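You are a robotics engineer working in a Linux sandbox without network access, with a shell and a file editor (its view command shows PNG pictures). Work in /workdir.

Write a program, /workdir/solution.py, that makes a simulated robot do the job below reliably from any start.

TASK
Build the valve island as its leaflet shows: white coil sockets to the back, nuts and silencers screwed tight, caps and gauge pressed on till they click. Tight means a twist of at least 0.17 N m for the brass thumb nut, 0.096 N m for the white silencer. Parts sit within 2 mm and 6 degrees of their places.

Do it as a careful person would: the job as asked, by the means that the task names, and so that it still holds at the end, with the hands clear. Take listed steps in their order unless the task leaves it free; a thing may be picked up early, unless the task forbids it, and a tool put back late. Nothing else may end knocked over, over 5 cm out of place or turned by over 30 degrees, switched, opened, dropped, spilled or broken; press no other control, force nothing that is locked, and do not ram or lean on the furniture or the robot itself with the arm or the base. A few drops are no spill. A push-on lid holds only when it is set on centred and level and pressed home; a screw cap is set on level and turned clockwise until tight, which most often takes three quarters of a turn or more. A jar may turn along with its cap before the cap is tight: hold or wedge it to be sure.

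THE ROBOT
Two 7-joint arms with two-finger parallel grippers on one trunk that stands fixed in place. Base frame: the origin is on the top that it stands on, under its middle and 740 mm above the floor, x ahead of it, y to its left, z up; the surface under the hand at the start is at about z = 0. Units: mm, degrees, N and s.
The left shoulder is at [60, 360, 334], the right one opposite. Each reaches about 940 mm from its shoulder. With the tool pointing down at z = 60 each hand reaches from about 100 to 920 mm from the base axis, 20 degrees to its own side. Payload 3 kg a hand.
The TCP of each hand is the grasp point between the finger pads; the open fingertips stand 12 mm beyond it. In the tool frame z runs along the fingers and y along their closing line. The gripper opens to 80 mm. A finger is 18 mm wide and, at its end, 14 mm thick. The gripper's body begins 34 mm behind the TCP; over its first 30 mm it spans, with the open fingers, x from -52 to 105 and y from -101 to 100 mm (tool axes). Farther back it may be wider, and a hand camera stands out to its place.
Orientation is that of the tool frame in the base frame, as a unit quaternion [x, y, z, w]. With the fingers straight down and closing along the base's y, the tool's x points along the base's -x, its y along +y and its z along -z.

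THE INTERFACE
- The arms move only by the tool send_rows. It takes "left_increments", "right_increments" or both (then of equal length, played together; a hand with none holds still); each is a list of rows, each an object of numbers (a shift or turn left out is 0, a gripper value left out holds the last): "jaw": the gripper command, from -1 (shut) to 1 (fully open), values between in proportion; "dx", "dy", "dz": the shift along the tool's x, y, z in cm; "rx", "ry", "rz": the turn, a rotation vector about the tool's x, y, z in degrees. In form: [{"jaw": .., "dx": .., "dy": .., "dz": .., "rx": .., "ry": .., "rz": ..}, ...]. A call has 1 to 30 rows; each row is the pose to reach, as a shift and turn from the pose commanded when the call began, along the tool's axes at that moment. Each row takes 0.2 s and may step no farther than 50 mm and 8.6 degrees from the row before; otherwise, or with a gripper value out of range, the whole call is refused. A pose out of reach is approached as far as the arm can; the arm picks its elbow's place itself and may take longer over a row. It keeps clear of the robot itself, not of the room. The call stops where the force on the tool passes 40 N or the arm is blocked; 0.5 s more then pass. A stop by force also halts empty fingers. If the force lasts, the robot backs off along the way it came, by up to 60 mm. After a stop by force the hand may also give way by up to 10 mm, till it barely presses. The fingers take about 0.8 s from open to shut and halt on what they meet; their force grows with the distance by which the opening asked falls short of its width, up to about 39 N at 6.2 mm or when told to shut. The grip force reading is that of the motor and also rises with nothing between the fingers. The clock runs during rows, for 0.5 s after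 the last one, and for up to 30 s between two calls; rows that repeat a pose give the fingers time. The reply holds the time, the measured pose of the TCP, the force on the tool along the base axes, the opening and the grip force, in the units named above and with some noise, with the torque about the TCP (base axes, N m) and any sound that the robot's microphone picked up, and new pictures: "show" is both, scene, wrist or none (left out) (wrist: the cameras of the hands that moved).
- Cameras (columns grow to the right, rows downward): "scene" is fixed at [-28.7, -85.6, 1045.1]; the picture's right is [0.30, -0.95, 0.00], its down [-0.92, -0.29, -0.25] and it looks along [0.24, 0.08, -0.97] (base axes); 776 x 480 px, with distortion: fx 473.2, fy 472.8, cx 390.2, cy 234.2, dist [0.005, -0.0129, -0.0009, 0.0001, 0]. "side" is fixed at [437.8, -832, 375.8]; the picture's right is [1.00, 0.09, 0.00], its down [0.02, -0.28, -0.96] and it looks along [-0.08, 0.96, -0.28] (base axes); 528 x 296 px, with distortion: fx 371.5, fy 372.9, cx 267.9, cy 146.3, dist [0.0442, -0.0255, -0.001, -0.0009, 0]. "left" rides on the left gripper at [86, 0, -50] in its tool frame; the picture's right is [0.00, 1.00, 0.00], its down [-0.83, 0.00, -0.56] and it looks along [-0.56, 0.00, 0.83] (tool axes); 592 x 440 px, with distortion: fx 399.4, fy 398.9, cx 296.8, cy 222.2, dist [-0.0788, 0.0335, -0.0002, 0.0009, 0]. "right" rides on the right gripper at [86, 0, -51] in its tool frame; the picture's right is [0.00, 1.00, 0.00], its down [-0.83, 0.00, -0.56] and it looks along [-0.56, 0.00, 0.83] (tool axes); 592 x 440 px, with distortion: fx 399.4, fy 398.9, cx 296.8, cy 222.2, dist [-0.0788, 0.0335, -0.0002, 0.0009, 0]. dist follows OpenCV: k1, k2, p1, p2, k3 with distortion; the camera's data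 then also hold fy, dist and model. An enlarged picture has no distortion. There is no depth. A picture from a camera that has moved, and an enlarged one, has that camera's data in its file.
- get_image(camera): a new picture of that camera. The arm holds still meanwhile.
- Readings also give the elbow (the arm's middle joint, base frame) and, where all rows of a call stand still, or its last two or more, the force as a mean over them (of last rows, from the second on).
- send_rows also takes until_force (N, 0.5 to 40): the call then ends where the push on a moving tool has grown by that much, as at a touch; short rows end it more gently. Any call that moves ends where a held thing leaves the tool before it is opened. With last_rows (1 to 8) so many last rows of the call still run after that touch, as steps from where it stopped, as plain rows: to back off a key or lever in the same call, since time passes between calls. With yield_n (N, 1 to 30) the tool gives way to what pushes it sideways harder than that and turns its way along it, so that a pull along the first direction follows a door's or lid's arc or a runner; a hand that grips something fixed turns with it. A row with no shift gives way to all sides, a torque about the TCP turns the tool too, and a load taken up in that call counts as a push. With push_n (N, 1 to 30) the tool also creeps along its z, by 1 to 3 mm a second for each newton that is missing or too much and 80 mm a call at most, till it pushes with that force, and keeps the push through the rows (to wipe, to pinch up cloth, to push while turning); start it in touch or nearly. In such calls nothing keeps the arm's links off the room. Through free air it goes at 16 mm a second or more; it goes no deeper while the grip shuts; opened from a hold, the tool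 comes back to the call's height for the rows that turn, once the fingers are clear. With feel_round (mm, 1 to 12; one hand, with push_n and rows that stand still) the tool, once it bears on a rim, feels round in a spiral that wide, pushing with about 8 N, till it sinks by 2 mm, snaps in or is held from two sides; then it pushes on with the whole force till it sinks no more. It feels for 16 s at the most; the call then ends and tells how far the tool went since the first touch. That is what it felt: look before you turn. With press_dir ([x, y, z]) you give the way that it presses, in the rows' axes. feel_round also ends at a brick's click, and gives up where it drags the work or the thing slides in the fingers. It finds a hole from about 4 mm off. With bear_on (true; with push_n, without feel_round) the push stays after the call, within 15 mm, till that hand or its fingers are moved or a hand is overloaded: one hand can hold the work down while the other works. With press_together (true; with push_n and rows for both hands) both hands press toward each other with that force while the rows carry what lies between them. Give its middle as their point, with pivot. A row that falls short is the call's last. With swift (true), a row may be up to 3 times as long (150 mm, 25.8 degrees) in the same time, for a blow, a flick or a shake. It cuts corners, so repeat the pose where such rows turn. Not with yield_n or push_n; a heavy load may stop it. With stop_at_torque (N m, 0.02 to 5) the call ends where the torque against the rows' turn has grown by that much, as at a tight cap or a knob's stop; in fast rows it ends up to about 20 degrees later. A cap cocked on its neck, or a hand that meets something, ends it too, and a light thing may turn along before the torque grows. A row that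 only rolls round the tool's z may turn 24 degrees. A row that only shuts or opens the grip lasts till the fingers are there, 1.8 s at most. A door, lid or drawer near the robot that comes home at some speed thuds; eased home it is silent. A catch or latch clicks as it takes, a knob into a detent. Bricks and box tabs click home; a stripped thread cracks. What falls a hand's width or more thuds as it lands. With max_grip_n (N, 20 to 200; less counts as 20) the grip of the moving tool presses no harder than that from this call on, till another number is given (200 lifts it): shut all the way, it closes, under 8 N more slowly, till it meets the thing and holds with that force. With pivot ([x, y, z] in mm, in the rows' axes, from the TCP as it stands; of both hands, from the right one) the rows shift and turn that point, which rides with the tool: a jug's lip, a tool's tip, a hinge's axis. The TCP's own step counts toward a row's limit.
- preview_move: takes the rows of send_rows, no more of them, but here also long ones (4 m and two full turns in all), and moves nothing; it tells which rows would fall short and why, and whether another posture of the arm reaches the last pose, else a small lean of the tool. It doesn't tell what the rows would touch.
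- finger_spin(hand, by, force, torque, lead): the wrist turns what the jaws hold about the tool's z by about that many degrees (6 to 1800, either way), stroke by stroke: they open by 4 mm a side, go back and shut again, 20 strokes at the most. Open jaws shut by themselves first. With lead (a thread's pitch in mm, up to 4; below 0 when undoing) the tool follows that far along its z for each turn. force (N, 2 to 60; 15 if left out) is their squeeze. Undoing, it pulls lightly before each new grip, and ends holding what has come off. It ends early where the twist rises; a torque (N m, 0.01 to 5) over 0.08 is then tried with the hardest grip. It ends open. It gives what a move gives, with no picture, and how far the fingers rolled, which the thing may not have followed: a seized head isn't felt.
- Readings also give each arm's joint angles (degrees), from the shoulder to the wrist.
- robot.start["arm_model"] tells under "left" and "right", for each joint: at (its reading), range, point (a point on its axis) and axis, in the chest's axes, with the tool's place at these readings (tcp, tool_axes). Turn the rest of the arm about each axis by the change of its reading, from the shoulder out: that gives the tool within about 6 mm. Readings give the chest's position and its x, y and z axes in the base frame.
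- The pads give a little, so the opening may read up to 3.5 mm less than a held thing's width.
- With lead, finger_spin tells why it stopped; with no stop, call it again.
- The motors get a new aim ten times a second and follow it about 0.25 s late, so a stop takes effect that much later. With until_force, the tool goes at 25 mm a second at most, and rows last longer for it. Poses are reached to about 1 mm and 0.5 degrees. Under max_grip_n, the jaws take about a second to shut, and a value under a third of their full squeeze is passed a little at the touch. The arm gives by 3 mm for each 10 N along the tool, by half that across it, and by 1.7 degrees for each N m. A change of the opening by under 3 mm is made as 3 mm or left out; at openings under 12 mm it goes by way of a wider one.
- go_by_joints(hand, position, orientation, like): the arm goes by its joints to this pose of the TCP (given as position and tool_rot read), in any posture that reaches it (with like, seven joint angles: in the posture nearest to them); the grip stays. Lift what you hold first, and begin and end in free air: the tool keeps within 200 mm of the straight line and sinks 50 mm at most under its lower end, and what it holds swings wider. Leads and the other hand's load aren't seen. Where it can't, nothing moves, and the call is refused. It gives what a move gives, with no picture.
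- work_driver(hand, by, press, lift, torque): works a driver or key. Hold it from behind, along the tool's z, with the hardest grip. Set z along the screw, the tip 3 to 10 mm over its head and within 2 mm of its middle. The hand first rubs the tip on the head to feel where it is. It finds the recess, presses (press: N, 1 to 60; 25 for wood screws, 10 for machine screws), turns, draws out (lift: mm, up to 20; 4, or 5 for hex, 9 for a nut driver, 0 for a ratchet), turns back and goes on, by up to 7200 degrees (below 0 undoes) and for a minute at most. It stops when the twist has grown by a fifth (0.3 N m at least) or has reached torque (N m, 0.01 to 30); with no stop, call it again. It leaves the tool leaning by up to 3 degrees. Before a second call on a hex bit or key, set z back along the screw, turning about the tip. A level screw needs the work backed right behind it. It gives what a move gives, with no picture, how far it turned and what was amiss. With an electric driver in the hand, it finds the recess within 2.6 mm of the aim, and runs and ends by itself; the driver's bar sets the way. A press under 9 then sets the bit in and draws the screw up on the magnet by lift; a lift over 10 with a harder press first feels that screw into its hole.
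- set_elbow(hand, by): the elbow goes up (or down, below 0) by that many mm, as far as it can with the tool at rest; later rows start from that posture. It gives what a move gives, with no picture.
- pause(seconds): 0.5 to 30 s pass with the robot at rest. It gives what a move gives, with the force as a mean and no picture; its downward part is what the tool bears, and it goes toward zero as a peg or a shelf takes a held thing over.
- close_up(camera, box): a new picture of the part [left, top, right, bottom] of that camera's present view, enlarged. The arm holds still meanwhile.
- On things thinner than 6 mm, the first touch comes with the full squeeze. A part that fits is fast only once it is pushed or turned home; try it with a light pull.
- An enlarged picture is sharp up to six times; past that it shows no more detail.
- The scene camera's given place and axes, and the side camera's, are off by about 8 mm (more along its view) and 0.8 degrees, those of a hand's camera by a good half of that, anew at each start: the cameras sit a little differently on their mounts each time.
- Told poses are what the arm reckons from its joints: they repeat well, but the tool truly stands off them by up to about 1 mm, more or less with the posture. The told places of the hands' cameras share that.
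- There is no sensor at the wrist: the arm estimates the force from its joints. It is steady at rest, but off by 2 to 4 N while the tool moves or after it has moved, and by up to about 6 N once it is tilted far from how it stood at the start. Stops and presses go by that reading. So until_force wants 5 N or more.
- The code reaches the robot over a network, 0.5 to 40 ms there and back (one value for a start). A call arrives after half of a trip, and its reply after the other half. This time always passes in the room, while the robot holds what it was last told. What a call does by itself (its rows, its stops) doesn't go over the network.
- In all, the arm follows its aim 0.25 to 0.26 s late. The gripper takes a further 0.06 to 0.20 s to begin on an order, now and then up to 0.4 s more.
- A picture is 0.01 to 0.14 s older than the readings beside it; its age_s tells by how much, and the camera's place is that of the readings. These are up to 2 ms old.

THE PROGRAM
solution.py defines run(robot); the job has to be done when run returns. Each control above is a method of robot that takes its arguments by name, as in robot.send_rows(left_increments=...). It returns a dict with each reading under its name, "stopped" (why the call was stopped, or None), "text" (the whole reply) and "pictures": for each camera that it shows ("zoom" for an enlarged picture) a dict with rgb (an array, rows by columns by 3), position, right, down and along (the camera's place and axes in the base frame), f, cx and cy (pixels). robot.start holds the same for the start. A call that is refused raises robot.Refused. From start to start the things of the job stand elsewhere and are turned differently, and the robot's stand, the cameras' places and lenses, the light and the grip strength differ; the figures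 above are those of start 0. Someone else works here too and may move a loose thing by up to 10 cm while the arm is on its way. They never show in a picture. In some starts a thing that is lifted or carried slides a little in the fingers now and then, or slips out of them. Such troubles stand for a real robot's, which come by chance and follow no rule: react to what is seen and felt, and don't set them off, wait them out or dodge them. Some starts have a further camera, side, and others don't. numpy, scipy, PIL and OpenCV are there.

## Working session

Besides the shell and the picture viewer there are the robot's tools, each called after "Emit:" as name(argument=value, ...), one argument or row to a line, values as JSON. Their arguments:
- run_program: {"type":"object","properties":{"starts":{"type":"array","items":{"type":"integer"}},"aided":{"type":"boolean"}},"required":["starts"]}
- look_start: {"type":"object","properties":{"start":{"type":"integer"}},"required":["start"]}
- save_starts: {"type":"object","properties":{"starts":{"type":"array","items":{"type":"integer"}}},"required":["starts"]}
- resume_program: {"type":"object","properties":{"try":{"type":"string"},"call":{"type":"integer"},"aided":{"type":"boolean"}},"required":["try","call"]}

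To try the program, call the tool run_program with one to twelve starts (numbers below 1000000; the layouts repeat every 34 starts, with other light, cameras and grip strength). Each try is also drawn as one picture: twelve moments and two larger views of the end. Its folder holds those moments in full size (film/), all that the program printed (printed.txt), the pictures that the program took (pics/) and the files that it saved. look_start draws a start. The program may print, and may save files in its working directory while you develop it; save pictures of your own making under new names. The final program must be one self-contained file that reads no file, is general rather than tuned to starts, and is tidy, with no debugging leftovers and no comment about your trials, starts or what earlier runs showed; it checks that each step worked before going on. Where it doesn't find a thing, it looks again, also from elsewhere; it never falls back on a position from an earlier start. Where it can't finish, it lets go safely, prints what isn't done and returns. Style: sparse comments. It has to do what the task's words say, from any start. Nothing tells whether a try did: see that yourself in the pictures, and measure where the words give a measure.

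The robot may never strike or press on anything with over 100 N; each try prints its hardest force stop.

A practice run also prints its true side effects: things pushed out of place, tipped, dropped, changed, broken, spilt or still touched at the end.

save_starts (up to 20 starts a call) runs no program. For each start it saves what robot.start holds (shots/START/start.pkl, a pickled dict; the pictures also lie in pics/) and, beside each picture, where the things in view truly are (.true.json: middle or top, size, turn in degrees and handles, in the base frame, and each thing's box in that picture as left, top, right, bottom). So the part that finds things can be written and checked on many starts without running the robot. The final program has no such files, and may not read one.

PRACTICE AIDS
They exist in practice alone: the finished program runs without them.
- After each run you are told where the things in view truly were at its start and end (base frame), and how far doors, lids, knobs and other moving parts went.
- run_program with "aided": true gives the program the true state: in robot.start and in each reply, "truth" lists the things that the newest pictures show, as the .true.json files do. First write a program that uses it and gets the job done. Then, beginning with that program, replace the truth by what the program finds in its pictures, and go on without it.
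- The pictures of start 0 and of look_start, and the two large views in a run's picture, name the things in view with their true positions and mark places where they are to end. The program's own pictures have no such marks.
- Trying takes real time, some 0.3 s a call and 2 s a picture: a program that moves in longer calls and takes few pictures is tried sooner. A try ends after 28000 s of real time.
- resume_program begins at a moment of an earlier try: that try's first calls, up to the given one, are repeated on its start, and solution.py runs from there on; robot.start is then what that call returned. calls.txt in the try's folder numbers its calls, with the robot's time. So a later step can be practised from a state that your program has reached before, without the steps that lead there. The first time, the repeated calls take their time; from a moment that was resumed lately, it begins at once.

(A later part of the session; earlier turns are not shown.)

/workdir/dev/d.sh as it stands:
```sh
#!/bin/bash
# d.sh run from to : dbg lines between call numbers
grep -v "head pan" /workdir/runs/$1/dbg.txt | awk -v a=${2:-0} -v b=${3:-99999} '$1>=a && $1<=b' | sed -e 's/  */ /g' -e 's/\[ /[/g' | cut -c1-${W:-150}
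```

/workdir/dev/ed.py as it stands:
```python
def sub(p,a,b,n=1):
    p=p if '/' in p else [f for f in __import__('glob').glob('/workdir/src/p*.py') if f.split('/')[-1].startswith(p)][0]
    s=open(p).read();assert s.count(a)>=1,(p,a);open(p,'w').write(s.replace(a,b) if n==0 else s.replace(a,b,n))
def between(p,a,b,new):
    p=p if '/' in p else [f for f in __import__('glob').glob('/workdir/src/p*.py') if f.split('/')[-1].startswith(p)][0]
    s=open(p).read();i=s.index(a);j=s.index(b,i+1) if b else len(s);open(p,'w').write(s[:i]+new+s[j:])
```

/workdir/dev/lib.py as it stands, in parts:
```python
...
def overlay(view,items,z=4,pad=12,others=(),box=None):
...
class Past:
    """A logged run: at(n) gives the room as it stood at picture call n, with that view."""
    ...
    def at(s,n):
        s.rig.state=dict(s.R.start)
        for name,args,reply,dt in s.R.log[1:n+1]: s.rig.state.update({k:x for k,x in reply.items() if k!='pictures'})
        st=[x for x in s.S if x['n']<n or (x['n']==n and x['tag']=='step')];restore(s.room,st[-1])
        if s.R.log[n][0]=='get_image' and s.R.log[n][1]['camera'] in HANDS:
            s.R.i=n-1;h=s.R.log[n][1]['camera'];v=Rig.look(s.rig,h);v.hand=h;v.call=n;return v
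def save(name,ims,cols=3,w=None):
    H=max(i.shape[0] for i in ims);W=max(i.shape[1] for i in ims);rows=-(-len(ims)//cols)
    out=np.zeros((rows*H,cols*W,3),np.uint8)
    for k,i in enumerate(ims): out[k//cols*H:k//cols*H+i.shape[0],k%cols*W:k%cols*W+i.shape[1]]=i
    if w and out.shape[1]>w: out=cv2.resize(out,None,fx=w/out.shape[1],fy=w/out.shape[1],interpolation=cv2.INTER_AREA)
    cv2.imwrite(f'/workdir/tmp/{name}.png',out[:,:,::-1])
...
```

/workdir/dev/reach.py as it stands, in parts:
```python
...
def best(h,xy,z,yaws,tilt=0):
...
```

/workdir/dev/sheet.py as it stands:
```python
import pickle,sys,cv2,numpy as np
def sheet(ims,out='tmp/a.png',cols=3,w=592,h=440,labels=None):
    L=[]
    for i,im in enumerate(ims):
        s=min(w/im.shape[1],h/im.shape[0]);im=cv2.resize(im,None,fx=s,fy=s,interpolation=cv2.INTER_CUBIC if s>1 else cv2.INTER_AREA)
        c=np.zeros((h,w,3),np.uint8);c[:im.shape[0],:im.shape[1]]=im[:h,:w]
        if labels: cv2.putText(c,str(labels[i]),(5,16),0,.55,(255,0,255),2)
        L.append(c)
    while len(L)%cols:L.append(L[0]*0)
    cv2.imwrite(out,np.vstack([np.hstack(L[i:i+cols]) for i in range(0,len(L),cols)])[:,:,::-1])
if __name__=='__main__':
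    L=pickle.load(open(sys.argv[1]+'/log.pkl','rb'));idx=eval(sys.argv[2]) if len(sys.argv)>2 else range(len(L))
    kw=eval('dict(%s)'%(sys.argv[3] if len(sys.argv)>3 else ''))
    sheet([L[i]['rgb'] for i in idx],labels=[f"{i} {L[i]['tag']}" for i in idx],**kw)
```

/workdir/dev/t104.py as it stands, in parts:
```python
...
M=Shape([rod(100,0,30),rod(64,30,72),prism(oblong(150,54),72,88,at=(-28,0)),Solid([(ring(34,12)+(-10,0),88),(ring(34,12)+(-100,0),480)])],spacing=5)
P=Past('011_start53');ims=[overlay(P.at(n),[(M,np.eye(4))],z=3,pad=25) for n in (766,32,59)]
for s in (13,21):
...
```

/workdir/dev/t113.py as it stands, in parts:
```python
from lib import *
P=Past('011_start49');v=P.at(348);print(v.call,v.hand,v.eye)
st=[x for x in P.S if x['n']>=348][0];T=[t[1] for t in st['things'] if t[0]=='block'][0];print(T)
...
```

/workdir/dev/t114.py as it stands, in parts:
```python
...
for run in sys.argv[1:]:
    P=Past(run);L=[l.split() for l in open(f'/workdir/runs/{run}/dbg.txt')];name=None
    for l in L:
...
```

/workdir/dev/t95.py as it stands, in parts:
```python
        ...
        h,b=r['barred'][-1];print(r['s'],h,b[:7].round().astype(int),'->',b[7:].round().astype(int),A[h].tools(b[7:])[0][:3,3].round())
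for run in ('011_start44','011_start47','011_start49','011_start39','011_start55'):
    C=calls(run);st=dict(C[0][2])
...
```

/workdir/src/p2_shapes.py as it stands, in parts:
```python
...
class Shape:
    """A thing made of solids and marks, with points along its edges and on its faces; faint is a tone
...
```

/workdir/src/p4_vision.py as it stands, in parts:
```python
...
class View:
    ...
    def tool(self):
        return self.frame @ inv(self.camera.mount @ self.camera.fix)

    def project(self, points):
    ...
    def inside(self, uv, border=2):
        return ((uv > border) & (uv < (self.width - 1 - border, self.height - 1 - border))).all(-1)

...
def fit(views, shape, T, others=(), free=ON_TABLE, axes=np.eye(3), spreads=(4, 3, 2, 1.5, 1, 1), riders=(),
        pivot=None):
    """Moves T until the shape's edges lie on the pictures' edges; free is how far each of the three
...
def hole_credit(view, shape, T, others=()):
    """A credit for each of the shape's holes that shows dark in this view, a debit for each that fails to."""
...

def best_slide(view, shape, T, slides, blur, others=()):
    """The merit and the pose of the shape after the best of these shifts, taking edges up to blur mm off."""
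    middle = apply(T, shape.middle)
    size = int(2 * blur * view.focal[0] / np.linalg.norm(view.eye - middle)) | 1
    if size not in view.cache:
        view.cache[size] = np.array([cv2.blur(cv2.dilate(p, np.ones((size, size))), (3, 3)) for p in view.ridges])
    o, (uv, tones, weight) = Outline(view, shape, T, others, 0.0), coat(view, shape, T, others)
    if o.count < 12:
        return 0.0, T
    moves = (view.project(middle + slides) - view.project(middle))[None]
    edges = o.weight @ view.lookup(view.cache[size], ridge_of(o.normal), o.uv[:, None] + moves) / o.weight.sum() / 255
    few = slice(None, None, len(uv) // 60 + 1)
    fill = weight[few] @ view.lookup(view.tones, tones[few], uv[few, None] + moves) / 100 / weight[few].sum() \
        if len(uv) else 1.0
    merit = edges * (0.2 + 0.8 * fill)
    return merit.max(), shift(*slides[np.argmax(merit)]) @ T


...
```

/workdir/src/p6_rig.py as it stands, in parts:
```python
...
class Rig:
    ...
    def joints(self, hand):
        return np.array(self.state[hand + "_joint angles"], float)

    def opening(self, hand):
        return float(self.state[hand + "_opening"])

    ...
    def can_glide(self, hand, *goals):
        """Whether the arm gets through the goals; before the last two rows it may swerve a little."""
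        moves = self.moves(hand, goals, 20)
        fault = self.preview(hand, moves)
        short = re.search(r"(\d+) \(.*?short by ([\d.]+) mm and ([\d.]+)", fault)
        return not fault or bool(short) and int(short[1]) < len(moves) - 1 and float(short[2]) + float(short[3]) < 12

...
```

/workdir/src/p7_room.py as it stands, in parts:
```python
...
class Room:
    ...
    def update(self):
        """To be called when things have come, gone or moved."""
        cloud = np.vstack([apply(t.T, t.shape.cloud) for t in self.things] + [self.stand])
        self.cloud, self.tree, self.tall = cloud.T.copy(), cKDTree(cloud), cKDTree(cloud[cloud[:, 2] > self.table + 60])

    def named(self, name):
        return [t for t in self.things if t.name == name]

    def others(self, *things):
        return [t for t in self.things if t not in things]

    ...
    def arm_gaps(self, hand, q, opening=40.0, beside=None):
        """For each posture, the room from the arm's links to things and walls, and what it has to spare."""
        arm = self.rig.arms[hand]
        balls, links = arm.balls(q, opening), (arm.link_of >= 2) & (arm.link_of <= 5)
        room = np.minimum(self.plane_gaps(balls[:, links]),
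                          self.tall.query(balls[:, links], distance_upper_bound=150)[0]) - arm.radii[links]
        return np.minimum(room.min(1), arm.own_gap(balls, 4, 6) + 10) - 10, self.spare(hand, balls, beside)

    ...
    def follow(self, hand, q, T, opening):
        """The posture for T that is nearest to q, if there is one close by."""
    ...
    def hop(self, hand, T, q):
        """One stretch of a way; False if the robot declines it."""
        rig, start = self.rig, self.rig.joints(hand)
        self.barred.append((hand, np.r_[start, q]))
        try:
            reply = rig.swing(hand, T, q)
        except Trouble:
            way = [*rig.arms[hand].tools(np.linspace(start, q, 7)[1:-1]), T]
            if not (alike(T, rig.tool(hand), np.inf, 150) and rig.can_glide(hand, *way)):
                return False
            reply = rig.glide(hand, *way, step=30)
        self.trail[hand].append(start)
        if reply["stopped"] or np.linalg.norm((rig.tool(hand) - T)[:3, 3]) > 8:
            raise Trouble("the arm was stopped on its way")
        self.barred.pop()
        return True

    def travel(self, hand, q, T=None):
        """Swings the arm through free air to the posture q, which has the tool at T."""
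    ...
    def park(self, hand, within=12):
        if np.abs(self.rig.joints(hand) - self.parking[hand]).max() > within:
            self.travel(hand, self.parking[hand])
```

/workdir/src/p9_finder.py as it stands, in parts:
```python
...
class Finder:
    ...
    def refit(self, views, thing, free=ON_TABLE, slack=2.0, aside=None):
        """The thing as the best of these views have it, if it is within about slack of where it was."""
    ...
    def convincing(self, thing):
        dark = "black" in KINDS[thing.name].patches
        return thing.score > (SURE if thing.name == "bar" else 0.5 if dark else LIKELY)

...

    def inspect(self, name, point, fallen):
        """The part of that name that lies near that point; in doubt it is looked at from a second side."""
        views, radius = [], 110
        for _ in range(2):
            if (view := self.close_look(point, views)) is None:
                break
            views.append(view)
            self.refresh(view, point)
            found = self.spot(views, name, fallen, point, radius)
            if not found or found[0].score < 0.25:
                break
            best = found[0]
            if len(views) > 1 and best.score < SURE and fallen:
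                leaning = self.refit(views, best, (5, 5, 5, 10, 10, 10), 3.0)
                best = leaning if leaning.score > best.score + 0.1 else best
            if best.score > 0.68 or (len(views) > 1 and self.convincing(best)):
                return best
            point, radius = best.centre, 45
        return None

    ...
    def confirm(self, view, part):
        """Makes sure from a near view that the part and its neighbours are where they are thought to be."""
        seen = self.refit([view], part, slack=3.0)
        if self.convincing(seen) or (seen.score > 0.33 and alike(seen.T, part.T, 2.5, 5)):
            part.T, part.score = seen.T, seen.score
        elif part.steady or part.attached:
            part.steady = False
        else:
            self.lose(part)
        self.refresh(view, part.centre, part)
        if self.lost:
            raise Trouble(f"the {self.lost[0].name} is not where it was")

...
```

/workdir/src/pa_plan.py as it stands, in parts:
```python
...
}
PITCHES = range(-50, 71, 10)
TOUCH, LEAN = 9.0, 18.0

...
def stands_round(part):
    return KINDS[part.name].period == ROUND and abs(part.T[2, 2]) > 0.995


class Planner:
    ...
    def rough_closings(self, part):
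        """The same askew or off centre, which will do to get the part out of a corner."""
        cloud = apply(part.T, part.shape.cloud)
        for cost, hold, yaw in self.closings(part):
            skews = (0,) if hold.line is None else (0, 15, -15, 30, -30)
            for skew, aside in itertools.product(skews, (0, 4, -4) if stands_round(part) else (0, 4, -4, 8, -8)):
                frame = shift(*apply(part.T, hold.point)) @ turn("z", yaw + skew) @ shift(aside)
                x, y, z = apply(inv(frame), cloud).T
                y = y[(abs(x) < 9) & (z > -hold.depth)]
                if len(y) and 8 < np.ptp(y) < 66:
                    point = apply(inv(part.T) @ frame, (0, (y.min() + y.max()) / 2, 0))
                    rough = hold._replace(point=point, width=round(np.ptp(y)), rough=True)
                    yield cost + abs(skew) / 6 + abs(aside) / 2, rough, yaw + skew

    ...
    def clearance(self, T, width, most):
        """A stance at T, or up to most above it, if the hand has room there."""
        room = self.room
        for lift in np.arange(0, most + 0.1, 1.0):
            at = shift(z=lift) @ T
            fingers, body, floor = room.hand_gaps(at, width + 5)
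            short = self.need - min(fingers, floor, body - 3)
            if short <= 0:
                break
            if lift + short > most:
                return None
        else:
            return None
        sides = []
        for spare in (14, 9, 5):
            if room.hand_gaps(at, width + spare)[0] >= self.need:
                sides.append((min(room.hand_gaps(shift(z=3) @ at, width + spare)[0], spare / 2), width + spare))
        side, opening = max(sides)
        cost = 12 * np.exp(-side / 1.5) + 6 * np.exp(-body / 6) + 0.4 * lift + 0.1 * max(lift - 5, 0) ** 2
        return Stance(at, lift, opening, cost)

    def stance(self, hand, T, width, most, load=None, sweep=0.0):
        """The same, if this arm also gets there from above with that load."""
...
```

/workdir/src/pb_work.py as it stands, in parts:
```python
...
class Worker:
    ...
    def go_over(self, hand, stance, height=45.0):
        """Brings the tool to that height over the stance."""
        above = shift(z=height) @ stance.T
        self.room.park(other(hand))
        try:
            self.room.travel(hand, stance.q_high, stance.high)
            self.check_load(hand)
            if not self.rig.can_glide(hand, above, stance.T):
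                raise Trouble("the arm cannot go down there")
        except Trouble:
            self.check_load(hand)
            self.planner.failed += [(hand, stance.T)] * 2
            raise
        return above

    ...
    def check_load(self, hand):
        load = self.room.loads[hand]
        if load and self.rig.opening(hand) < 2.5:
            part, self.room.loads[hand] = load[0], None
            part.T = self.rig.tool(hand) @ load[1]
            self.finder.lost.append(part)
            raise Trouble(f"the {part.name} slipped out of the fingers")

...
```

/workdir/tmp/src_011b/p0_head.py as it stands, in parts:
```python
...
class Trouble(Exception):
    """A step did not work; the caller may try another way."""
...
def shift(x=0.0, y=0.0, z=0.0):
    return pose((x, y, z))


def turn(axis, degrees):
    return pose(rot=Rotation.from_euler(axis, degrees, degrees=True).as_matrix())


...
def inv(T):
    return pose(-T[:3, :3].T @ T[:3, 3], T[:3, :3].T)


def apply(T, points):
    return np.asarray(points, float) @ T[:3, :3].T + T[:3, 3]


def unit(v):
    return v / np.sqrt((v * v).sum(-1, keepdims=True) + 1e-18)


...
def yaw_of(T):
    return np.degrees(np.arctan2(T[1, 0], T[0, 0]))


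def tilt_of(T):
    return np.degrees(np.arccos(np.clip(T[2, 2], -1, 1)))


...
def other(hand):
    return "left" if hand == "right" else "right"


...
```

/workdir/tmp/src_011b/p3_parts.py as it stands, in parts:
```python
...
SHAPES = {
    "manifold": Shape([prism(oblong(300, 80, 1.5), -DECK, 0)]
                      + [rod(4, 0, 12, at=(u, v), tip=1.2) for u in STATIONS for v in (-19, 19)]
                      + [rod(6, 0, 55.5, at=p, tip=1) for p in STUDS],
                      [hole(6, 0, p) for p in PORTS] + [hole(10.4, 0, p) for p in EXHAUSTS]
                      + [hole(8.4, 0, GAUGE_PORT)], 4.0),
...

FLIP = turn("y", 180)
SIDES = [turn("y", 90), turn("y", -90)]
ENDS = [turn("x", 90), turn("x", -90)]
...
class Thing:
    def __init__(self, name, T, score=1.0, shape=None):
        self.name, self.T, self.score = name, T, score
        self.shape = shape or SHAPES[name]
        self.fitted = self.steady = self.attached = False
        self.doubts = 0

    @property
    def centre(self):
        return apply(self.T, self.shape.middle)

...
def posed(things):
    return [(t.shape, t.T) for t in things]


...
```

```bash
cd /workdir/dev; cat > t115.py <<'EOF'
from lib import *
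ims=[]
for run,ns in (('011_start49',(1383,)),('011_start48',(734,)),('011_start47',(655,)),('011_start53',(936,954,972,998)),('011_start56',(886,914,940,966,985))):
    P=Past(run);L=[l.split() for l in open(f'/workdir/runs/{run}/dbg.txt')]
    for l in L:
        if len(l)>2 and l[1]=='plan': at=np.array([float(x) for x in re.findall(r'-?\d+\.',' '.join(l))[:3]])
        if len(l)>2 and l[1]=='confirm' and int(l[0]) in ns:
            v=P.at(int(l[0]));r=65;size=330;c=v.project(at);z=size/(2*r);M=np.float32([[z,0,(r-c[0])*z],[0,z,(r-c[1])*z]]);im=cv2.warpAffine(v.rgb,M,(size,size),flags=cv2.INTER_CUBIC)
            im=(255*(im/255.)**.6).astype(np.uint8);cv2.putText(im,run[-2:]+'/'+l[0],(3,16),0,.55,(255,255,0),1);ims.append(im)
save('a',ims,4)
EOF
rm -f ../tmp/a.png; timeout 200 python3 t115.py;  W=150 ./d.sh 011_start56 805 1030 | grep -v "go_by_joints was\|declined\|denied"
```

```text
805 plan right at [242. -70. 14.] tilt 0 slant 0 0 w 33 47 lift 0.0 0.0 cost 6.12 to manifold coil
811 confirm [0.81 -0.85 -0.4 ] 0.73
814 > send_rows {'stopped': 'stopped in row 7 (right hand): the held thing left the tool; the comma', 'stopped in row 7 (right hand)': 'the held thing
814 TROUBLE the coil slipped out of the fingers
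815 search coil [239.64 -69.87 95.22]
824 inspect [240. -70. 15.] 0.59
824 found [206. -94. 11.] 90 0.59
842 plan right at [159. 85. 14.] tilt 0 slant 0 0 w 33 47 lift 0.0 0.0 cost 14.78 to manifold coil
849 confirm [-0.38 -0.87 -0.9 ] 0.72
857 in_hand [0.27 0.21 0.18 -0.05 -0.42 0.01] 0.81 op [80.0, 32.6]
857 drift [-0.35 -0.22 -0.19 0.1 ]
859 peck 0.22
862 drift [-0.52 -0.16 -0.3 0.05]
862 verify [-0.03 -0.1 0. -0.21 -0.02 -0.23] 0.56
862 STEP coil t 1302.9
866 plan left at [206. -94. 11.] tilt 90 slant 50 25 w 33 47 lift 3.0 0.0 cost 36.4 to (array([380., 0., 0.]), 0, 15) coil
877 TROUBLE the robot declines all ways for the arm
880 plan left at [206. -94. 11.] tilt 90 slant 20 55 w 33 47 lift 1.0 11.0 cost 39.23 to (array([380., 0., 0.]), 0, 15) coil
886 confirm [-0. -0.05 -0. ] 0.66
897 search coil [380. 0. 14.49]
906 inspect [380. 0. 15.] 0.68
906 found [397. 2. 11.] 90 0.68
906 plan left at [397. 2. 11.] tilt 90 slant 10 65 w 33 47 lift 0.0 10.0 cost 35.4 to (array([260., -20., 0.]), 0, 15) coil
914 confirm [0. -0.19 0. ] 0.75
924 search coil [260. -20. 14.49]
934 inspect [260. -20. 15.] 0.63
934 found [240. -37. 11.] 90 0.63
934 plan left at [240. -37. 11.] tilt 90 slant 20 55 w 33 47 lift 2.0 11.0 cost 41.64 to (array([380., 0., 0.]), 0, 15) coil
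940 confirm [0. 0.18 0. ] 0.63
950 search coil [380. 0. 14.49]
958 inspect [380. 0. 15.] 0.69
958 found [412. 1. 11.] 90 0.69
958 plan left at [412. 1. 11.] tilt 90 slant 20 60 w 33 47 lift 1.0 4.0 cost 30.86 to (array([260., -20., 0.]), 0, 10) coil
966 confirm [-0. 0.47 0. ] 0.8
977 plan right at [260. -20. 14.] tilt 0 slant 0 0 w 33 47 lift 0.0 0.0 cost 4.24 to manifold coil
985 confirm [0.28 0.04 1.05] 0.34
993 in_hand [2.28 -0.1 3.35 -1.21 1.61 0.72] 0.51 op [46.6, 33.8]
993 drift [0.13 0.27 -0.05 0.01]
996 stop 34.09
996 peck 33.59
997 > send_rows {'stopped': 'stopped in row 3 (right hand): it sank and bears again, or is held fro', 'the right tool went since the first touch': '[0
997 # send_rows [43.14 18.01 58.62] op 32.6 stopped in row 3 (right hand): it sank and bears again, or i 
1000 drift [0.07 -0.06 -0.14 0.04]
1000 verify [-0.68 0.15 0.45 -0.45 1.43 -1.87] 0.58
1000 STEP cap t 1547.5
1000 plan right at [389. 87. 7.] tilt 0 slant 0 0 w 18 32 lift 0.0 0.0 cost 3.21 to manifold cap
1005 confirm [0.95 0.43 1.2 ] 0.83
1013 in_hand [0.42 0.27 0.27 0.04 -0.29 -0. ] 0.45 op [46.6, 17.3]
1013 drift [-0.47 -0.48 -0.44 0.07]
1017 stop 11.1
1017 peck 7.1
1018 > send_rows {'heard': 'snap'}
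1018 # send_rows 22 [-52. 13.15 77.27] op 17.3 snap
1021 drift [-0.12 -0.34 -0.17 0.05]
1021 verify [-0.08 -0.1 0.61 -0.12 -0.94 -0. ] 0.55
1021 STEP cap t 1586.3
1021 plan right at [440. 159. 7.] tilt 0 slant 0 0 w 18 32 lift 0.0 0.0 cost 3.6 to manifold cap
1026 confirm [-0.5 0.87 -15.3 ] 0.88
```

View /workdir/tmp/a.png

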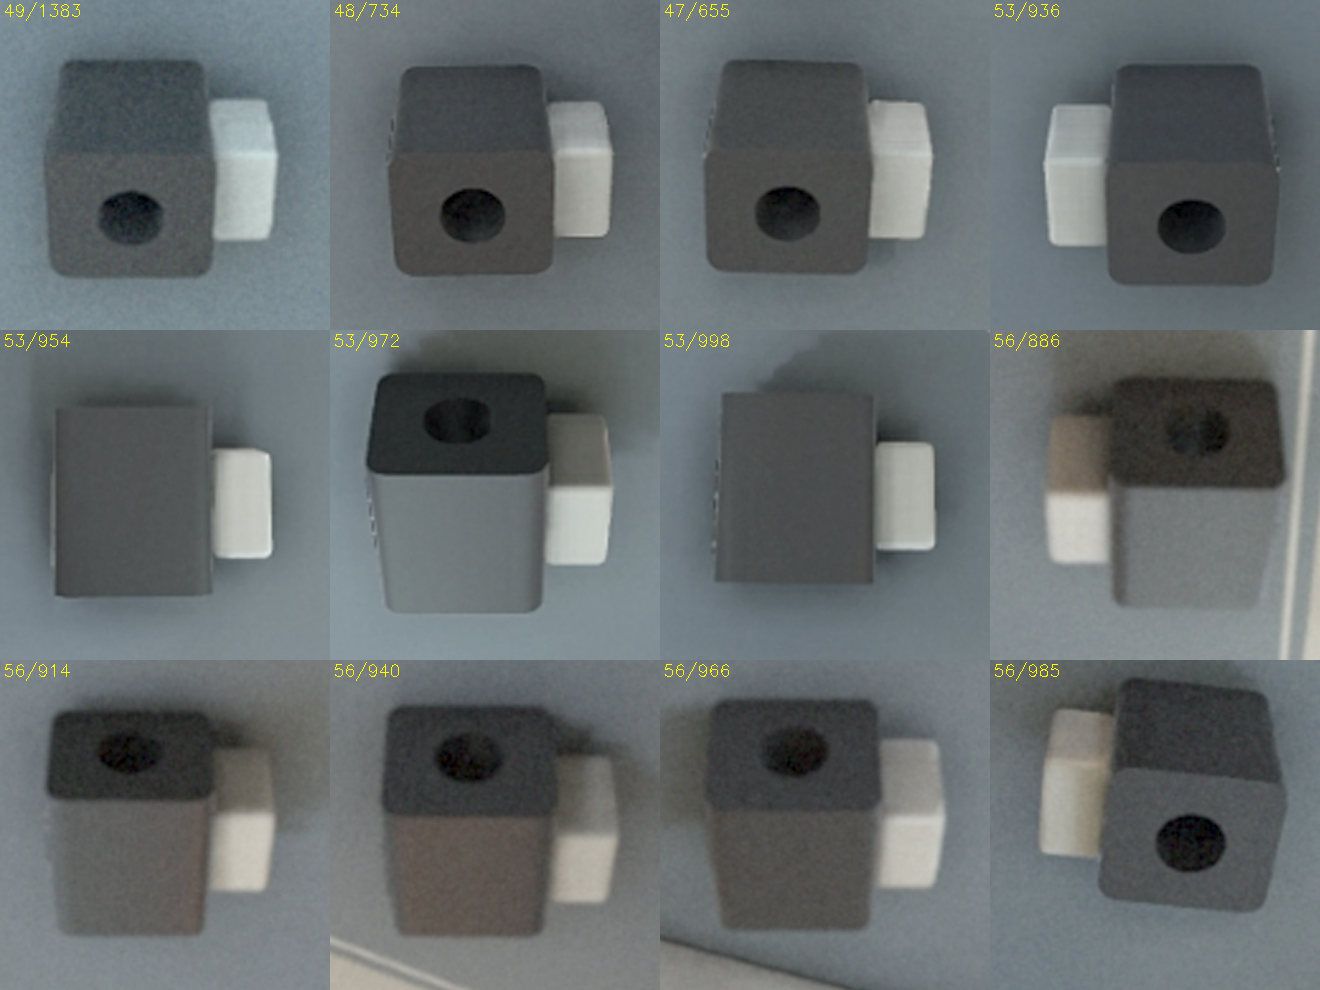

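```bash
cd /workdir/dev; cat > t116.py <<'EOF'
"""Socket offset along the coil's axis on confirm views."""
from lib import *
C=SHAPES['coil'];B=Shape(C.solids[:1],C.holes,rounding=.3);S=Shape(C.solids[1:],rounding=.3);X=[]
for run in sys.argv[1:]:
    P=Past(run);L=[l.split() for l in open(f'/workdir/runs/{run}/dbg.txt')];name=None
    for l in L:
        if len(l)>2 and l[1]=='plan': name=l[-1];at=np.array([float(x) for x in re.findall(r'-?\d+\.',' '.join(l))[:3]])
        if len(l)>2 and l[1]=='confirm' and name=='coil':
            v=P.at(int(l[0]));room=P.room;t=min(room.named(name),key=lambda t:np.linalg.norm(t.centre-at))
            if t.centre[2]>40: continue
            a=P.F.refit([v],t,slack=3.);o=posed(room.others(t));res=[]
            for flip in (0,1):
                m=shift(z=14.15);T=a.T@m@FLIP@inv(m) if flip else a.T
                Tb=fit([v],B,T,o+[(S,T)],spreads=(3,2,1.5,1));Tm=Tb@shift(z=-1.1)
                Ts=fit([v],S,Tm,o+[(B,Tb)],(.01,.5,3,.01,.01,.01),Tb[:3,:3],(4,3,2,1.5,1));res.append((inv(Tm)@Ts)[2,3])
            X.append((int(run[-2:]),int(l[0]),tilt_of(t.T),a.score,np.degrees(np.arccos(abs(unit(v.eye-t.centre)@t.T[:3,2]))),*res))
X=np.array(X);u=X[:,2]<20;print(np.percentile(X[u,5],[0,5,25,50,75,100]),np.percentile(X[u,6],[0,5,25,50,75,100]));print(X[~u|(X[:,5]<.5)])
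EOF
timeout 560 python3 t116.py 011_start{49,39,42,44,45,47,48,53,55,56,57,58}
```

```text
[-0.19 -0.12  0.39  1.07  1.63  2.02] [-2.03 -1.88 -1.62 -1.07 -0.43  0.18]
[[  49.   1383.      0.      0.76   33.55    0.3    -0.3 ]
 [  49.   1402.      0.      0.8    33.16    0.42   -0.46]
 [  39.   1134.      0.      0.72   26.48   -0.15    0.16]
 [  44.    992.      0.      0.58   32.35   -0.19    0.18]
 [  47.    655.      0.      0.77   32.2     0.     -0.  ]
 [  48.    734.      0.      0.85   31.62    0.23   -0.25]
 [  53.    936.      0.      0.76   34.34   -0.12    0.12]
 [  53.    954.     90.      0.67   85.88    1.48   -1.49]
 [  53.    972.     90.      0.74   46.01    2.08   -2.1 ]
 [  53.    998.     90.      0.69   87.38    0.55   -0.55]
 [  55.    928.      0.      0.82   32.23   -0.08    0.06]
 [  55.    965.      0.      0.66   32.09    0.01   -0.05]
 [  56.    886.     90.      0.66   40.69    1.32   -1.32]
 [  56.    914.     90.      0.75   47.92    1.27   -1.29]
 [  56.    940.     90.      0.63   40.73    0.03   -0.02]
 [  56.    966.     90.      0.8    40.57    1.38   -1.39]
 [  56.    985.      0.      0.34   33.4     0.11   -0.32]
 [  58.   1130.      0.      0.87   31.96    0.28   -0.28]]
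```

```bash
cd /workdir/dev; cat > t117.py <<'EOF'
from lib import *
C=SHAPES['coil'];B=Shape(C.solids[:1],C.holes,rounding=.3);S=Shape(C.solids[1:],rounding=.3);ims=[]
for run in sys.argv[1:]:
    P=Past(run);L=[l.split() for l in open(f'/workdir/runs/{run}/dbg.txt')];name=None
    for l in L:
        if len(l)>2 and l[1]=='plan': name=l[-1];at=np.array([float(x) for x in re.findall(r'-?\d+\.',' '.join(l))[:3]])
        if len(l)>2 and l[1]=='confirm' and name=='coil':
            v=P.at(int(l[0]));room=P.room;t=min(room.named(name),key=lambda t:np.linalg.norm(t.centre-at))
            if t.centre[2]>40 or tilt_of(t.T)>20: continue
            a=P.F.refit([v],t,slack=3.);o=posed(room.others(t));T=a.T
            Tb=fit([v],B,T,o+[(S,T)],spreads=(3,2,1.5,1));Tm=Tb@shift(z=-1.1)
            Ts=fit([v],S,Tm,o+[(B,Tb)],(.01,.5,3,.01,.01,.01),Tb[:3,:3],(4,3,2,1.5,1));res=(inv(Tm)@Ts)[2,3]
            im=overlay(v,[(B,Tb),(S,Ts)],z=3,pad=6);im=(255*(im/255.)**.7).astype(np.uint8);cv2.putText(im,'%s/%s %.1f'%(run[-2:],l[0],res),(3,16),0,.55,(255,255,0),1);ims.append(im)
save('a',ims[:12],4)
EOF
rm -f ../tmp/a.png; timeout 560 python3 t117.py 011_start{48,47,57,58}
```

```text
(no output)
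```

View /workdir/tmp/a.png

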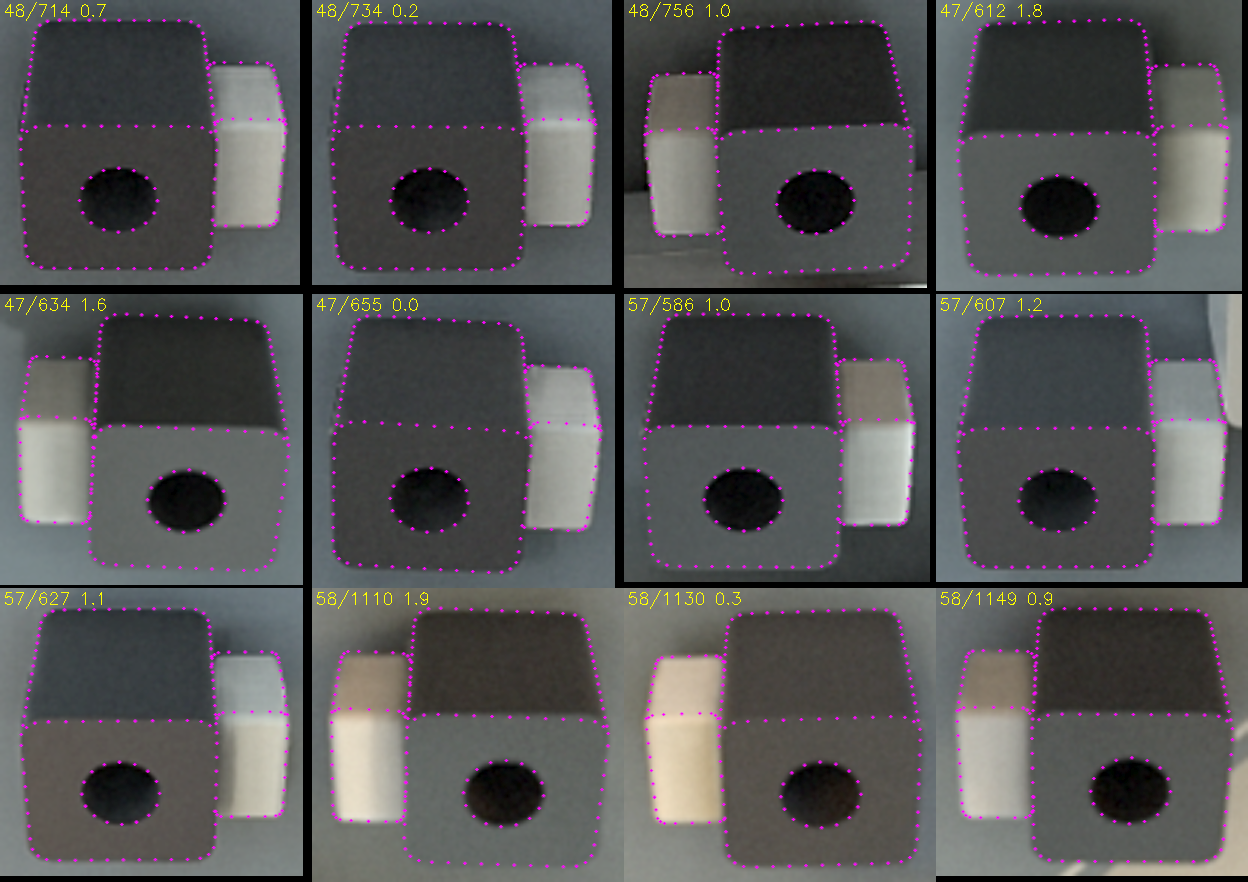

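```bash
cd /workdir/runs; for d in 01[01]_start*; do awk -v r=$d '/ plan /{ if (p!="" ) {print r, p, "=>", res}; p=""; res=""; if ($0 ~ /to \(array/ && $0 !~ /tilt 0 /) {p=$0} } / found /{if(p!="")res=res" "$0} /TROUBLE/{if(p!="" && $0 !~ /go_by/)res=res" "$0}' $d/dbg.txt; done | sed -e 's/  */ /g' -e 's/\[ /[/g' -e 's/_start/\//' -e 's/plan //' -e 's/(array([^)]*)//' -e 's/cost [0-9.]* //' | cut -c1-200
```

```text
010/34 1160 left at [507. -269. 9.] tilt 90 slant 0 0 w 18 32 lift 0.0 0.0 to , 90, 90) => 
010/34 1298 left at [416. -49. 9.] tilt 90 slant 0 0 w 40 54 lift 0.0 0.0 to , 90, 90) => 
010/35 658 left at [233. -195. 9.] tilt 90 slant 10 10 w 18 32 lift 2.0 0.0 to , 90, 90) => 668 TROUBLE the arm was stopped on its way 668 TROUBLE the silencer slipped out of the fingers 684 found [27
010/35 695 right at [276. -425. 9.] tilt 90 slant 20 20 w 18 32 lift 5.0 0.0 to , 90, 90) => 701 TROUBLE go_by_joints was refused: it found no way there; nothing moved 704 TROUBLE the arm cannot go do
010/35 715 right at [276. -425. 9.] tilt 90 slant 20 20 w 18 32 lift 1.0 0.0 to , 90, 90) => 730 TROUBLE go_by_joints was refused: it found no way there; nothing moved 732 TROUBLE go_by_joints was ref
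010/36 851 left at [369. 212. 10.] tilt 90 slant 50 50 w 18 27 lift 4.0 0.0 to , 90, 90) => 
010/37 652 left at [280. -253. 17.] tilt 90 slant 0 0 w 22 36 lift 0.0 0.0 to , 90, 90) => 
010/40 614 left at [169. -176. 17.] tilt 90 slant 0 0 w 22 36 lift 0.0 0.0 to , 90, 90) => 
010/40 872 left at [152. -15. 9.] tilt 90 slant 0 0 w 18 32 lift 0.0 2.0 to , 90, 90) => 
010/41 789 left at [368. -205. 9.] tilt 90 slant 0 0 w 40 54 lift 0.0 0.0 to , 90, 90) => 
010/43 302 left at [288. 123. 11.] tilt 90 slant 10 75 w 9 23 lift 2.0 0.0 to , 0, 5) => 
010/46 1582 left at [339. -57. 9.] tilt 90 slant 10 10 w 18 32 lift 2.0 0.0 to , 90, 90) => 
010/46 1691 left at [400. 422. 9.] tilt 90 slant 10 10 w 18 32 lift 2.0 0.0 to , 90, 90) => 1702 TROUBLE the hand met something at the silencer
010/46 1724 left at [401. 420. 9.] tilt 90 slant 10 10 w 18 32 lift 2.0 0.0 to , 90, 90) => 1732 TROUBLE the hand met something at the silencer
010/50 704 right at [203. 46. 9.] tilt 90 slant 0 5 w 40 54 lift 0.0 0.0 to , 90, 90) => 
010/50 834 right at [337. -223. 18.] tilt 180 slant 50 30 w 40 54 lift 3.0 0.0 to , 90, 100) => 
011/39 102 left at [335. -246. 9.] tilt 90 slant 0 0 w 41 55 lift 0.0 0.0 to , 90, 90) ROUGH silencer => 113 TROUBLE the arm was stopped on its way 113 TROUBLE the silencer slipped out of the fingers 
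011/39 328 left at [213. -6. 9.] tilt 90 slant 10 5 w 18 27 lift 2.0 4.0 to , 90, 105) ROUGH silencer => 351 found [419. 101. 9.] 90 0.69
011/39 1512 left at [477. -197. 9.] tilt 90 slant 40 20 w 40 54 lift 3.0 4.0 to , 90, 90) silencer => 
011/42 96 left at [236. -74. 10.] tilt 90 slant 0 0 w 40 45 lift 2.0 0.0 to , 90, 90) ROUGH silencer => 107 TROUBLE go_by_joints was refused: it found no way there; nothing moved 120 found [279. -299.
011/42 254 left at [279. -299. 10.] tilt 90 slant 0 20 w 40 54 lift 0.0 0.0 to , 90, 90) silencer => 
011/44 1256 left at [478. -151. 9.] tilt 90 slant 0 0 w 40 54 lift 0.0 0.0 to , 90, 90) silencer => 
011/45 198 left at [171. -232. 9.] tilt 90 slant 0 0 w 18 32 lift 0.0 0.0 to , 90, 90) silencer => 210 TROUBLE go_by_joints was refused: it found no way there; nothing moved 212 TROUBLE go_by_joints w
011/45 304 left at [172. -232. 9.] tilt 90 slant 0 0 w 18 32 lift 0.0 1.0 to , 90, 90) silencer => 313 TROUBLE the silencer slipped out of the fingers 316 found [213. -209. 9.] 90 0.72
011/45 499 right at [191. -7. 26.] tilt 90 slant 10 65 w 22 36 lift 0.0 11.0 to , 0, 15) block => 519 found [415. 85. 16.] 0 0.74
011/45 1261 left at [214. -210. 9.] tilt 90 slant 0 0 w 18 32 lift 1.0 0.0 to , 90, 90) silencer => 1272 TROUBLE go_by_joints was refused: it found no way there; nothing moved 1274 TROUBLE go_by_joint
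011/47 71 left at [225. 60. 9.] tilt 90 slant 10 0 w 40 49 lift 0.0 0.0 to , 90, 95) ROUGH silencer => 84 TROUBLE go_by_joints was refused: it found no way there; nothing moved 102 found [223. 500. 9.
011/47 935 left at [222. 500. 9.] tilt 90 slant 0 0 w 18 32 lift 0.0 0.0 to , 90, 90) silencer => 940 TROUBLE the arm cannot go down there
011/47 944 left at [222. 500. 9.] tilt 90 slant 0 0 w 18 32 lift 0.0 0.0 to , 90, 90) silencer => 948 TROUBLE the arm cannot go down there
011/47 951 left at [222. 500. 9.] tilt 90 slant 0 0 w 40 54 lift 0.0 0.0 to , 90, 90) silencer => 960 TROUBLE the hand met something at the silencer
011/47 964 left at [223. 500. 9.] tilt 90 slant 0 0 w 40 54 lift 0.0 0.0 to , 90, 90) silencer => 971 TROUBLE the hand met something at the silencer
011/47 975 left at [223. 500. 9.] tilt 90 slant 30 0 w 40 54 lift 2.0 0.0 to , 90, 90) silencer => 
011/49 196 right at [241. 284. 11.] tilt 90 slant 10 65 w 52 61 lift 2.0 7.0 to , 0, 15) block => 
011/53 489 left at [211. 649. 11.] tilt 90 slant 20 70 w 9 23 lift 3.0 2.0 to , 0, 0) red valve => 499 TROUBLE go_by_joints was refused: it found no way there; nothing moved
011/53 543 left at [414. 219. 26.] tilt 90 slant 10 75 w 9 23 lift 0.0 0.0 to , 0, 5) red valve => 
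011/53 946 right at [318. -80. 11.] tilt 90 slant 40 35 w 33 47 lift 3.0 9.0 to , 0, 15) coil => 967 found [436. 183. 11.] 90 0.8
011/53 967 right at [436. 183. 11.] tilt 90 slant 10 65 w 33 47 lift 0.0 10.0 to , 0, 15) coil => 989 found [325. -120. 11.] 90 0.68
011/53 989 right at [325. -120. 11.] tilt 90 slant 50 30 w 33 47 lift 3.0 1.0 to , 0, 10) coil => 
011/53 1727 right at [169. 169. 9.] tilt 90 slant 10 10 w 18 32 lift 2.0 0.0 to , 90, 90) silencer => 
011/56 866 left at [206. -94. 11.] tilt 90 slant 50 25 w 33 47 lift 3.0 0.0 to , 0, 15) coil => 869 TROUBLE go_by_joints was refused: it found no way there; nothing moved 870 TROUBLE go_by_joints was 
011/56 880 left at [206. -94. 11.] tilt 90 slant 20 55 w 33 47 lift 1.0 11.0 to , 0, 15) coil => 906 found [397. 2. 11.] 90 0.68
011/56 906 left at [397. 2. 11.] tilt 90 slant 10 65 w 33 47 lift 0.0 10.0 to , 0, 15) coil => 934 found [240. -37. 11.] 90 0.63
011/56 934 left at [240. -37. 11.] tilt 90 slant 20 55 w 33 47 lift 2.0 11.0 to , 0, 15) coil => 958 found [412. 1. 11.] 90 0.69
011/56 958 left at [412. 1. 11.] tilt 90 slant 20 60 w 33 47 lift 1.0 4.0 to , 0, 10) coil => 
011/56 1124 left at [406. 268. 9.] tilt 90 slant 0 0 w 40 54 lift 0.0 0.0 to , 90, 90) silencer => 
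011/57 834 left at [188. -184. 9.] tilt 90 slant 0 0 w 40 54 lift 0.0 0.0 to , 90, 90) silencer => 845 TROUBLE the silencer slipped out of the fingers 849 found [188. -172. 9.] 90 0.71
011/57 849 left at [188. -172. 9.] tilt 90 slant 0 0 w 40 54 lift 0.0 0.0 to , 90, 90) silencer => 
```

```bash
cd /workdir/dev; cat > e6.py <<'EOF'
from ed import *
sub('pa','0.4 * lift + 0.1 * max(lift - 5, 0) ** 2','0.4 * lift + 0.5 * max(lift - 5, 0) ** 2')
sub('pa','(0, 4, -4) if stands_round(part) else (0, 4, -4, 8, -8)):','(0, 4, -4) if stands_round(part) else ASIDES):')
sub('pa','PITCHES = range(-50, 71, 10)\n','PITCHES, ASIDES = range(-50, 71, 10), (0, 4, -4, 8, -8, 16, -16)\n')
sub('p3','''        self.doubts = 0
''','''        self.doubts, self.way_up = 0, None
''')
sub('p3','''FLIP = turn("y", 180)
''','''COIL_BODY, SOCKET = Shape(SHAPES["coil"].solids[:1], SHAPES["coil"].holes), Shape(SHAPES["coil"].solids[1:])

FLIP = turn("y", 180)
''')
sub('p9','''    def inspect(self, name, point, fallen):''','''    def turned_over(self, view, part):
        """Some parts look much the same either way up. Once such a part has fallen, each near view adds to the
        evidence, and its pose is turned over when that speaks against it."""
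        if part.way_up is None or part.attached or part.name not in ("coil", "block", "cap", "nut"):
            return False
        others, middle = posed(self.room.others(part)), shift(z=part.shape.middle[2])
        twin = self.refit([view], Thing(part.name, part.T @ middle @ FLIP @ inv(middle)), slack=3.0, aside=part)
        if part.name == "coil":
            part.way_up += socket_rise(view, part.T, others) * (1 - (unit(view.eye - part.centre) @ part.T[:3, 2]) ** 2)
        else:
            this, that = (t.score + hole_credit(view, t.shape, t.T, others)
                          for t in (self.refit([view], part, slack=3.0), twin))
            part.way_up += this - that
        if part.way_up > -0.02:
            return False
        part.T, part.way_up = twin.T, -part.way_up
        self.room.update()
        return True

    def inspect(self, name, point, fallen):''')
between('p9','            if best.score > 0.68 or','            point, radius = best','''            whole = view.inside(view.project(apply(best.T, best.shape.corners))).mean() > 0.9
            if whole and best.score > 0.68 or (len(views) > 1 and self.convincing(best)):
                best.way_up = 0.1 * best.T[2, 2] if fallen else None
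                for view in views:
                    self.turned_over(view, best)
                return best
''')
sub('p9','''        seen = self.refit([view], part, slack=3.0)
        if self.convincing(seen) or''','''        if self.turned_over(view, part):
            raise Trouble(f"the {part.name} is the other way up")
        seen = self.refit([view], part, slack=3.0)
        if self.convincing(seen) or''')
sub('p4','''def best_slide(''','''def socket_rise(view, T, others):
    """How far the socket of the coil at T sits above the middle of its body: a millimetre, the right way up."""
    T = fit([view], COIL_BODY, T, [*others, (SOCKET, T)], spreads=(5, 3, 2, 1.5, 1))
    centred = T @ shift(z=COIL_BODY.middle[2] - SOCKET.middle[2])
    seen = fit([view], SOCKET, centred, [*others, (COIL_BODY, T)], (0.01, 0.5, 3, 0.01, 0.01, 0.01), T[:3, :3])
    return np.clip((inv(centred) @ seen)[2, 3], -1.5, 1.5)


def best_slide(''')
between('pb','''        try:
            self.room.travel(hand, stance.q_high''','''        except Trouble:
            self.check_load(hand)
            self.planner.failed +=''','''        try:
            room.travel(hand, stance.q_high, stance.high)
            self.check_load(hand)
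            if not rig.can_glide(hand, above, stance.T):
                if (q := room.follow(hand, stance.q, above, rig.opening(hand))) is not None:
                    room.travel(hand, q, above)
                if not rig.can_glide(hand, above, stance.T):
                    raise Trouble("the arm cannot go down there")
''')
sub('pb','''        above = shift(z=height) @ stance.T
        self.room.park(other(hand))''','''        rig, room, above = self.rig, self.room, shift(z=height) @ stance.T
        room.park(other(hand))''')
EOF
python3 e6.py; W=200 ./d.sh 011_start39 545 600 | grep -v "go_by_joints was\|declined\|denied"; echo; W=200 ./d.sh 011_start55 780 860 | grep -v "go_by_joints was\|declined\|denied"
```

```text
545 confirm [0.42 -0.07 0.77] 0.7
553 in_hand [0.11 0.08 0.2 -0.03 0.59 0. ] 0.85 op [23.7, 22.8]
553 drift [-0.29 0.19 0.01 -0.05]
556 stop 6.04
556 peck 6.04
557 # finger_spin [-88.09 -14.79 64.37] op 37.3 540.0 5 
559 # finger_spin [-87.39 -14.69 62.87] op 36.3 540.0 5 
561 # finger_spin [-88.39 -14.99 62.78] op 36.3 375.0 4 
568 stop 3.0
572 stop 19.85
576 # finger_spin [-88.11 -14.81 64.34] op 23.3 285.0 3 the force on the tool passed its limit at 40 N (the readings 
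576 TROUBLE the nut could not be turned (the force on the tool passed its limit at 40 N (the readings are from after the stop); the commanded pose is now the measured one)
578 plan right at [277. 68. 81.] tilt 0 slant 0 0 w 24.5 38.5 lift 0.0 0.0 cost 2.03 to manifold INPLACE nut
586 confirm [0. -0.45 -6.06] 0.65
594 stop 3.96
598 stop 20.19

795 plan left at [210. -229. 7.] tilt 0 slant 0 0 w 24.5 38.5 lift 0.0 0.0 cost 10.56 to manifold nut
801 confirm [0.21 0.34 7.4 ] 0.72
818 in_hand [0.87 -0.17 0.7 -0.01 0.57 0.01] 0.86 op [23.2, 25.2]
818 drift [-0.22 -0.08 -0.18 -0.01]
822 stop 6.84
822 peck 6.84
823 # finger_spin [-88.03 -14.46 65.51] op 37.0 340.0 5 the arm was blocked (arm near the robot's body); the command 
823 TROUBLE the nut could not be turned (the arm was blocked (arm near the robot's body); the commanded pose is now the measured one)
825 plan right at [278. 118. 80.] tilt 0 slant 0 0 w 24.5 38.5 lift 0.0 0.0 cost 1.86 to manifold INPLACE nut
834 confirm [-0.25 -3.41 -9.37] 0.52
842 stop 5.0
846 stop 25.11
850 # finger_spin [-88.05 -14.7 62.28] op 36.2 540.0 4 
852 # finger_spin [-87.83 -14.61 60.34] op 36.2 540.0 5 
854 # finger_spin [-88.62 -14.89 58.83] op 36.2 540.0 5 
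856 # finger_spin [-85.13 -16.31 58.63] op 36.5 38.0 1 
```

```bash
cd /workdir/dev; cat > t118.py <<'EOF'
from lib import *
np.set_printoptions(precision=0)
for run,ns in (('011_start39',(557,559,561,576)),('011_start55',(823,850,852,854,856))):
    P=Past(run)
    for n in ns:
        P.at(n-1);h=P.R.log[n][1]['hand'];q0=P.rig.joints(h);T0=P.rig.tool(h);P.at(n);r=P.R.log[n][2];q=P.rig.joints(h)
        print(run[-2:],n,h,P.R.log[n][1]['by'],q0,'->',q,'yaw',round(yaw_of(T0)),round(yaw_of(P.rig.tool(h))),T0[:3,3],'sp',P.room.arm_gaps(h,np.array([q0,q]),36,P.rig.joints(other(h)))[1],r[h+'_wrist_force'],r['stopped'] and r['text'][-330:])
EOF
timeout 200 python3 t118.py; W=200 ./d.sh 011_start39 584 630 | grep -v "go_by_joints was\|declined\|denied"; grep -h "finger_spin" ../runs/011_*/dbg.txt | grep -v "twist" | awk '{print $(NF-1)/($NF+1e-9)}' | sort -n | uniq -c | tail -30 | tr '\n' ' '
```

```text
39 557 left 540 [ 54.   1.  -0. 163.   3.  15. -39.] -> [ 38.   2.  15. 163.  -1.  14. -36.] yaw 90 90 [278.  68.  94.] sp [106. 107.] [0.7, -1.0, -0.9] None
39 559 left 540 [ 38.   2.  15. 163.  -1.  14. -36.] -> [ 32.   2.  20. 163.  -4.  14. -34.] yaw 90 90 [277.  69.  93.] sp [107. 108.] [-1.1, -0.5, 0.1] None
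39 561 left 375.0797187418482 [ 32.   2.  20. 163.  -4.  14. -34.] -> [ 30.   2.  23. 163.  -6.  13. -48.] yaw 90 74 [278.  68.  91.] sp [108. 108.] [-0.3, -1.4, -0.3] None
39 576 left 486.3033808813134 [ 28.   2.  24. 163.  -7.  13. -47.] -> [  -3.    3.   53.  163.  -12.   13. -148.] yaw 74 -31 [278.  69.  90.] sp [109.  76.] [-0.5, -1.1, 0.2] , -363.0, 624.0]
chest position: [0.1, 0.0, 334.0]
chest axes: [[1.0, 0.0, 0.0001], [0.0, 1.0, 0.0], [-0.0001, 0.0, 1.0]]
stops so far: 1, the hardest at 40 N
stopped: the force on the tool passed its limit at 40 N (the readings are from after the stop); the commanded pose is now the measured one
fingers rolled: 285.0
strokes: 3
55 823 left 540 [-56.  16.  90. 166. -49.  20. -39.] -> [-55.  22.  88. 165. -56.  26. -13.] yaw 60 81 [278. 118.  93.] sp [43. 51.] [1.1, 0.2, -1.8] [-3.5, -41.7, -9.7, 112.1, -6.9, 109.2, -13.0]
right_elbow: [-90.1, -364.9, 623.9]
chest position: [0.0, 0.1, 334.0]
chest axes: [[1.0, 0.0, 0.0], [0.0, 1.0, 0.0], [0.0, 0.0, 1.0]]
stops so far: 1
stopped: the arm was blocked (arm near the robot's body); the commanded pose is now the measured one
fingers rolled: 340.0
strokes: 5
55 850 right 540 [  20.   28.   42.  131.  -35.   33. -180.] -> [ 45.  22.  19. 131. -15.  29. -14.] yaw 90 -90 [278. 115.  91.] sp [146. 149.] [2.1, -0.6, 0.1] None
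55 852 right 540 [ 45.  22.  19. 132. -15.  29. -14.] -> [ 60.  21.   5. 131.  -4.  29. -21.] yaw -90 -90 [278. 115.  90.] sp [150. 133.] [1.6, 1.0, 0.4] None
55 854 right 540 [ 60.  21.   5. 132.  -4.  28. -21.] -> [ 64.  21.   2. 131.  -4.  29. -20.] yaw -90 -91 [278. 115.  88.] sp [136. 131.] [2.0, 1.0, -1.8] None
55 856 right 38.07101009541611 [ 63.  21.   2. 132.  -4.  29. -20.] -> [ 65.  21.   1. 132.  -3.  29.  17.] yaw -91 -129 [279. 115.  87.] sp [134. 120.] [1.8, -1.0, 0.9] None
586 confirm [0. -0.45 -6.06] 0.65
594 stop 3.96
598 stop 20.19
602 # finger_spin [-88.34 -13.85 60.71] op 38.0 264.0 2 
609 stop 19.45
613 drift [-0.31 -0.38 0. -0.22]
613 verify [-0.01 -0.08 0.79 -0.48 -1.58 -0. ] 0.76
613 STEP nut t 884.8
630 plan right at [225. -445. 8.] tilt 0 slant 0 0 w 24.5 38.5 lift 0.0 0.0 cost 19.59 to manifold nut
      2 0      18 30       1 32       1 38       1 44       1 45       1 48     392 60       1 68       1 93.75       1 96.3333       1 98       1 100.2       1 103.333       1 104.5       1 104.667      26 108       1 110.333       1 116       1 118.75       1 121.5       1 127       1 132      35 135 
```

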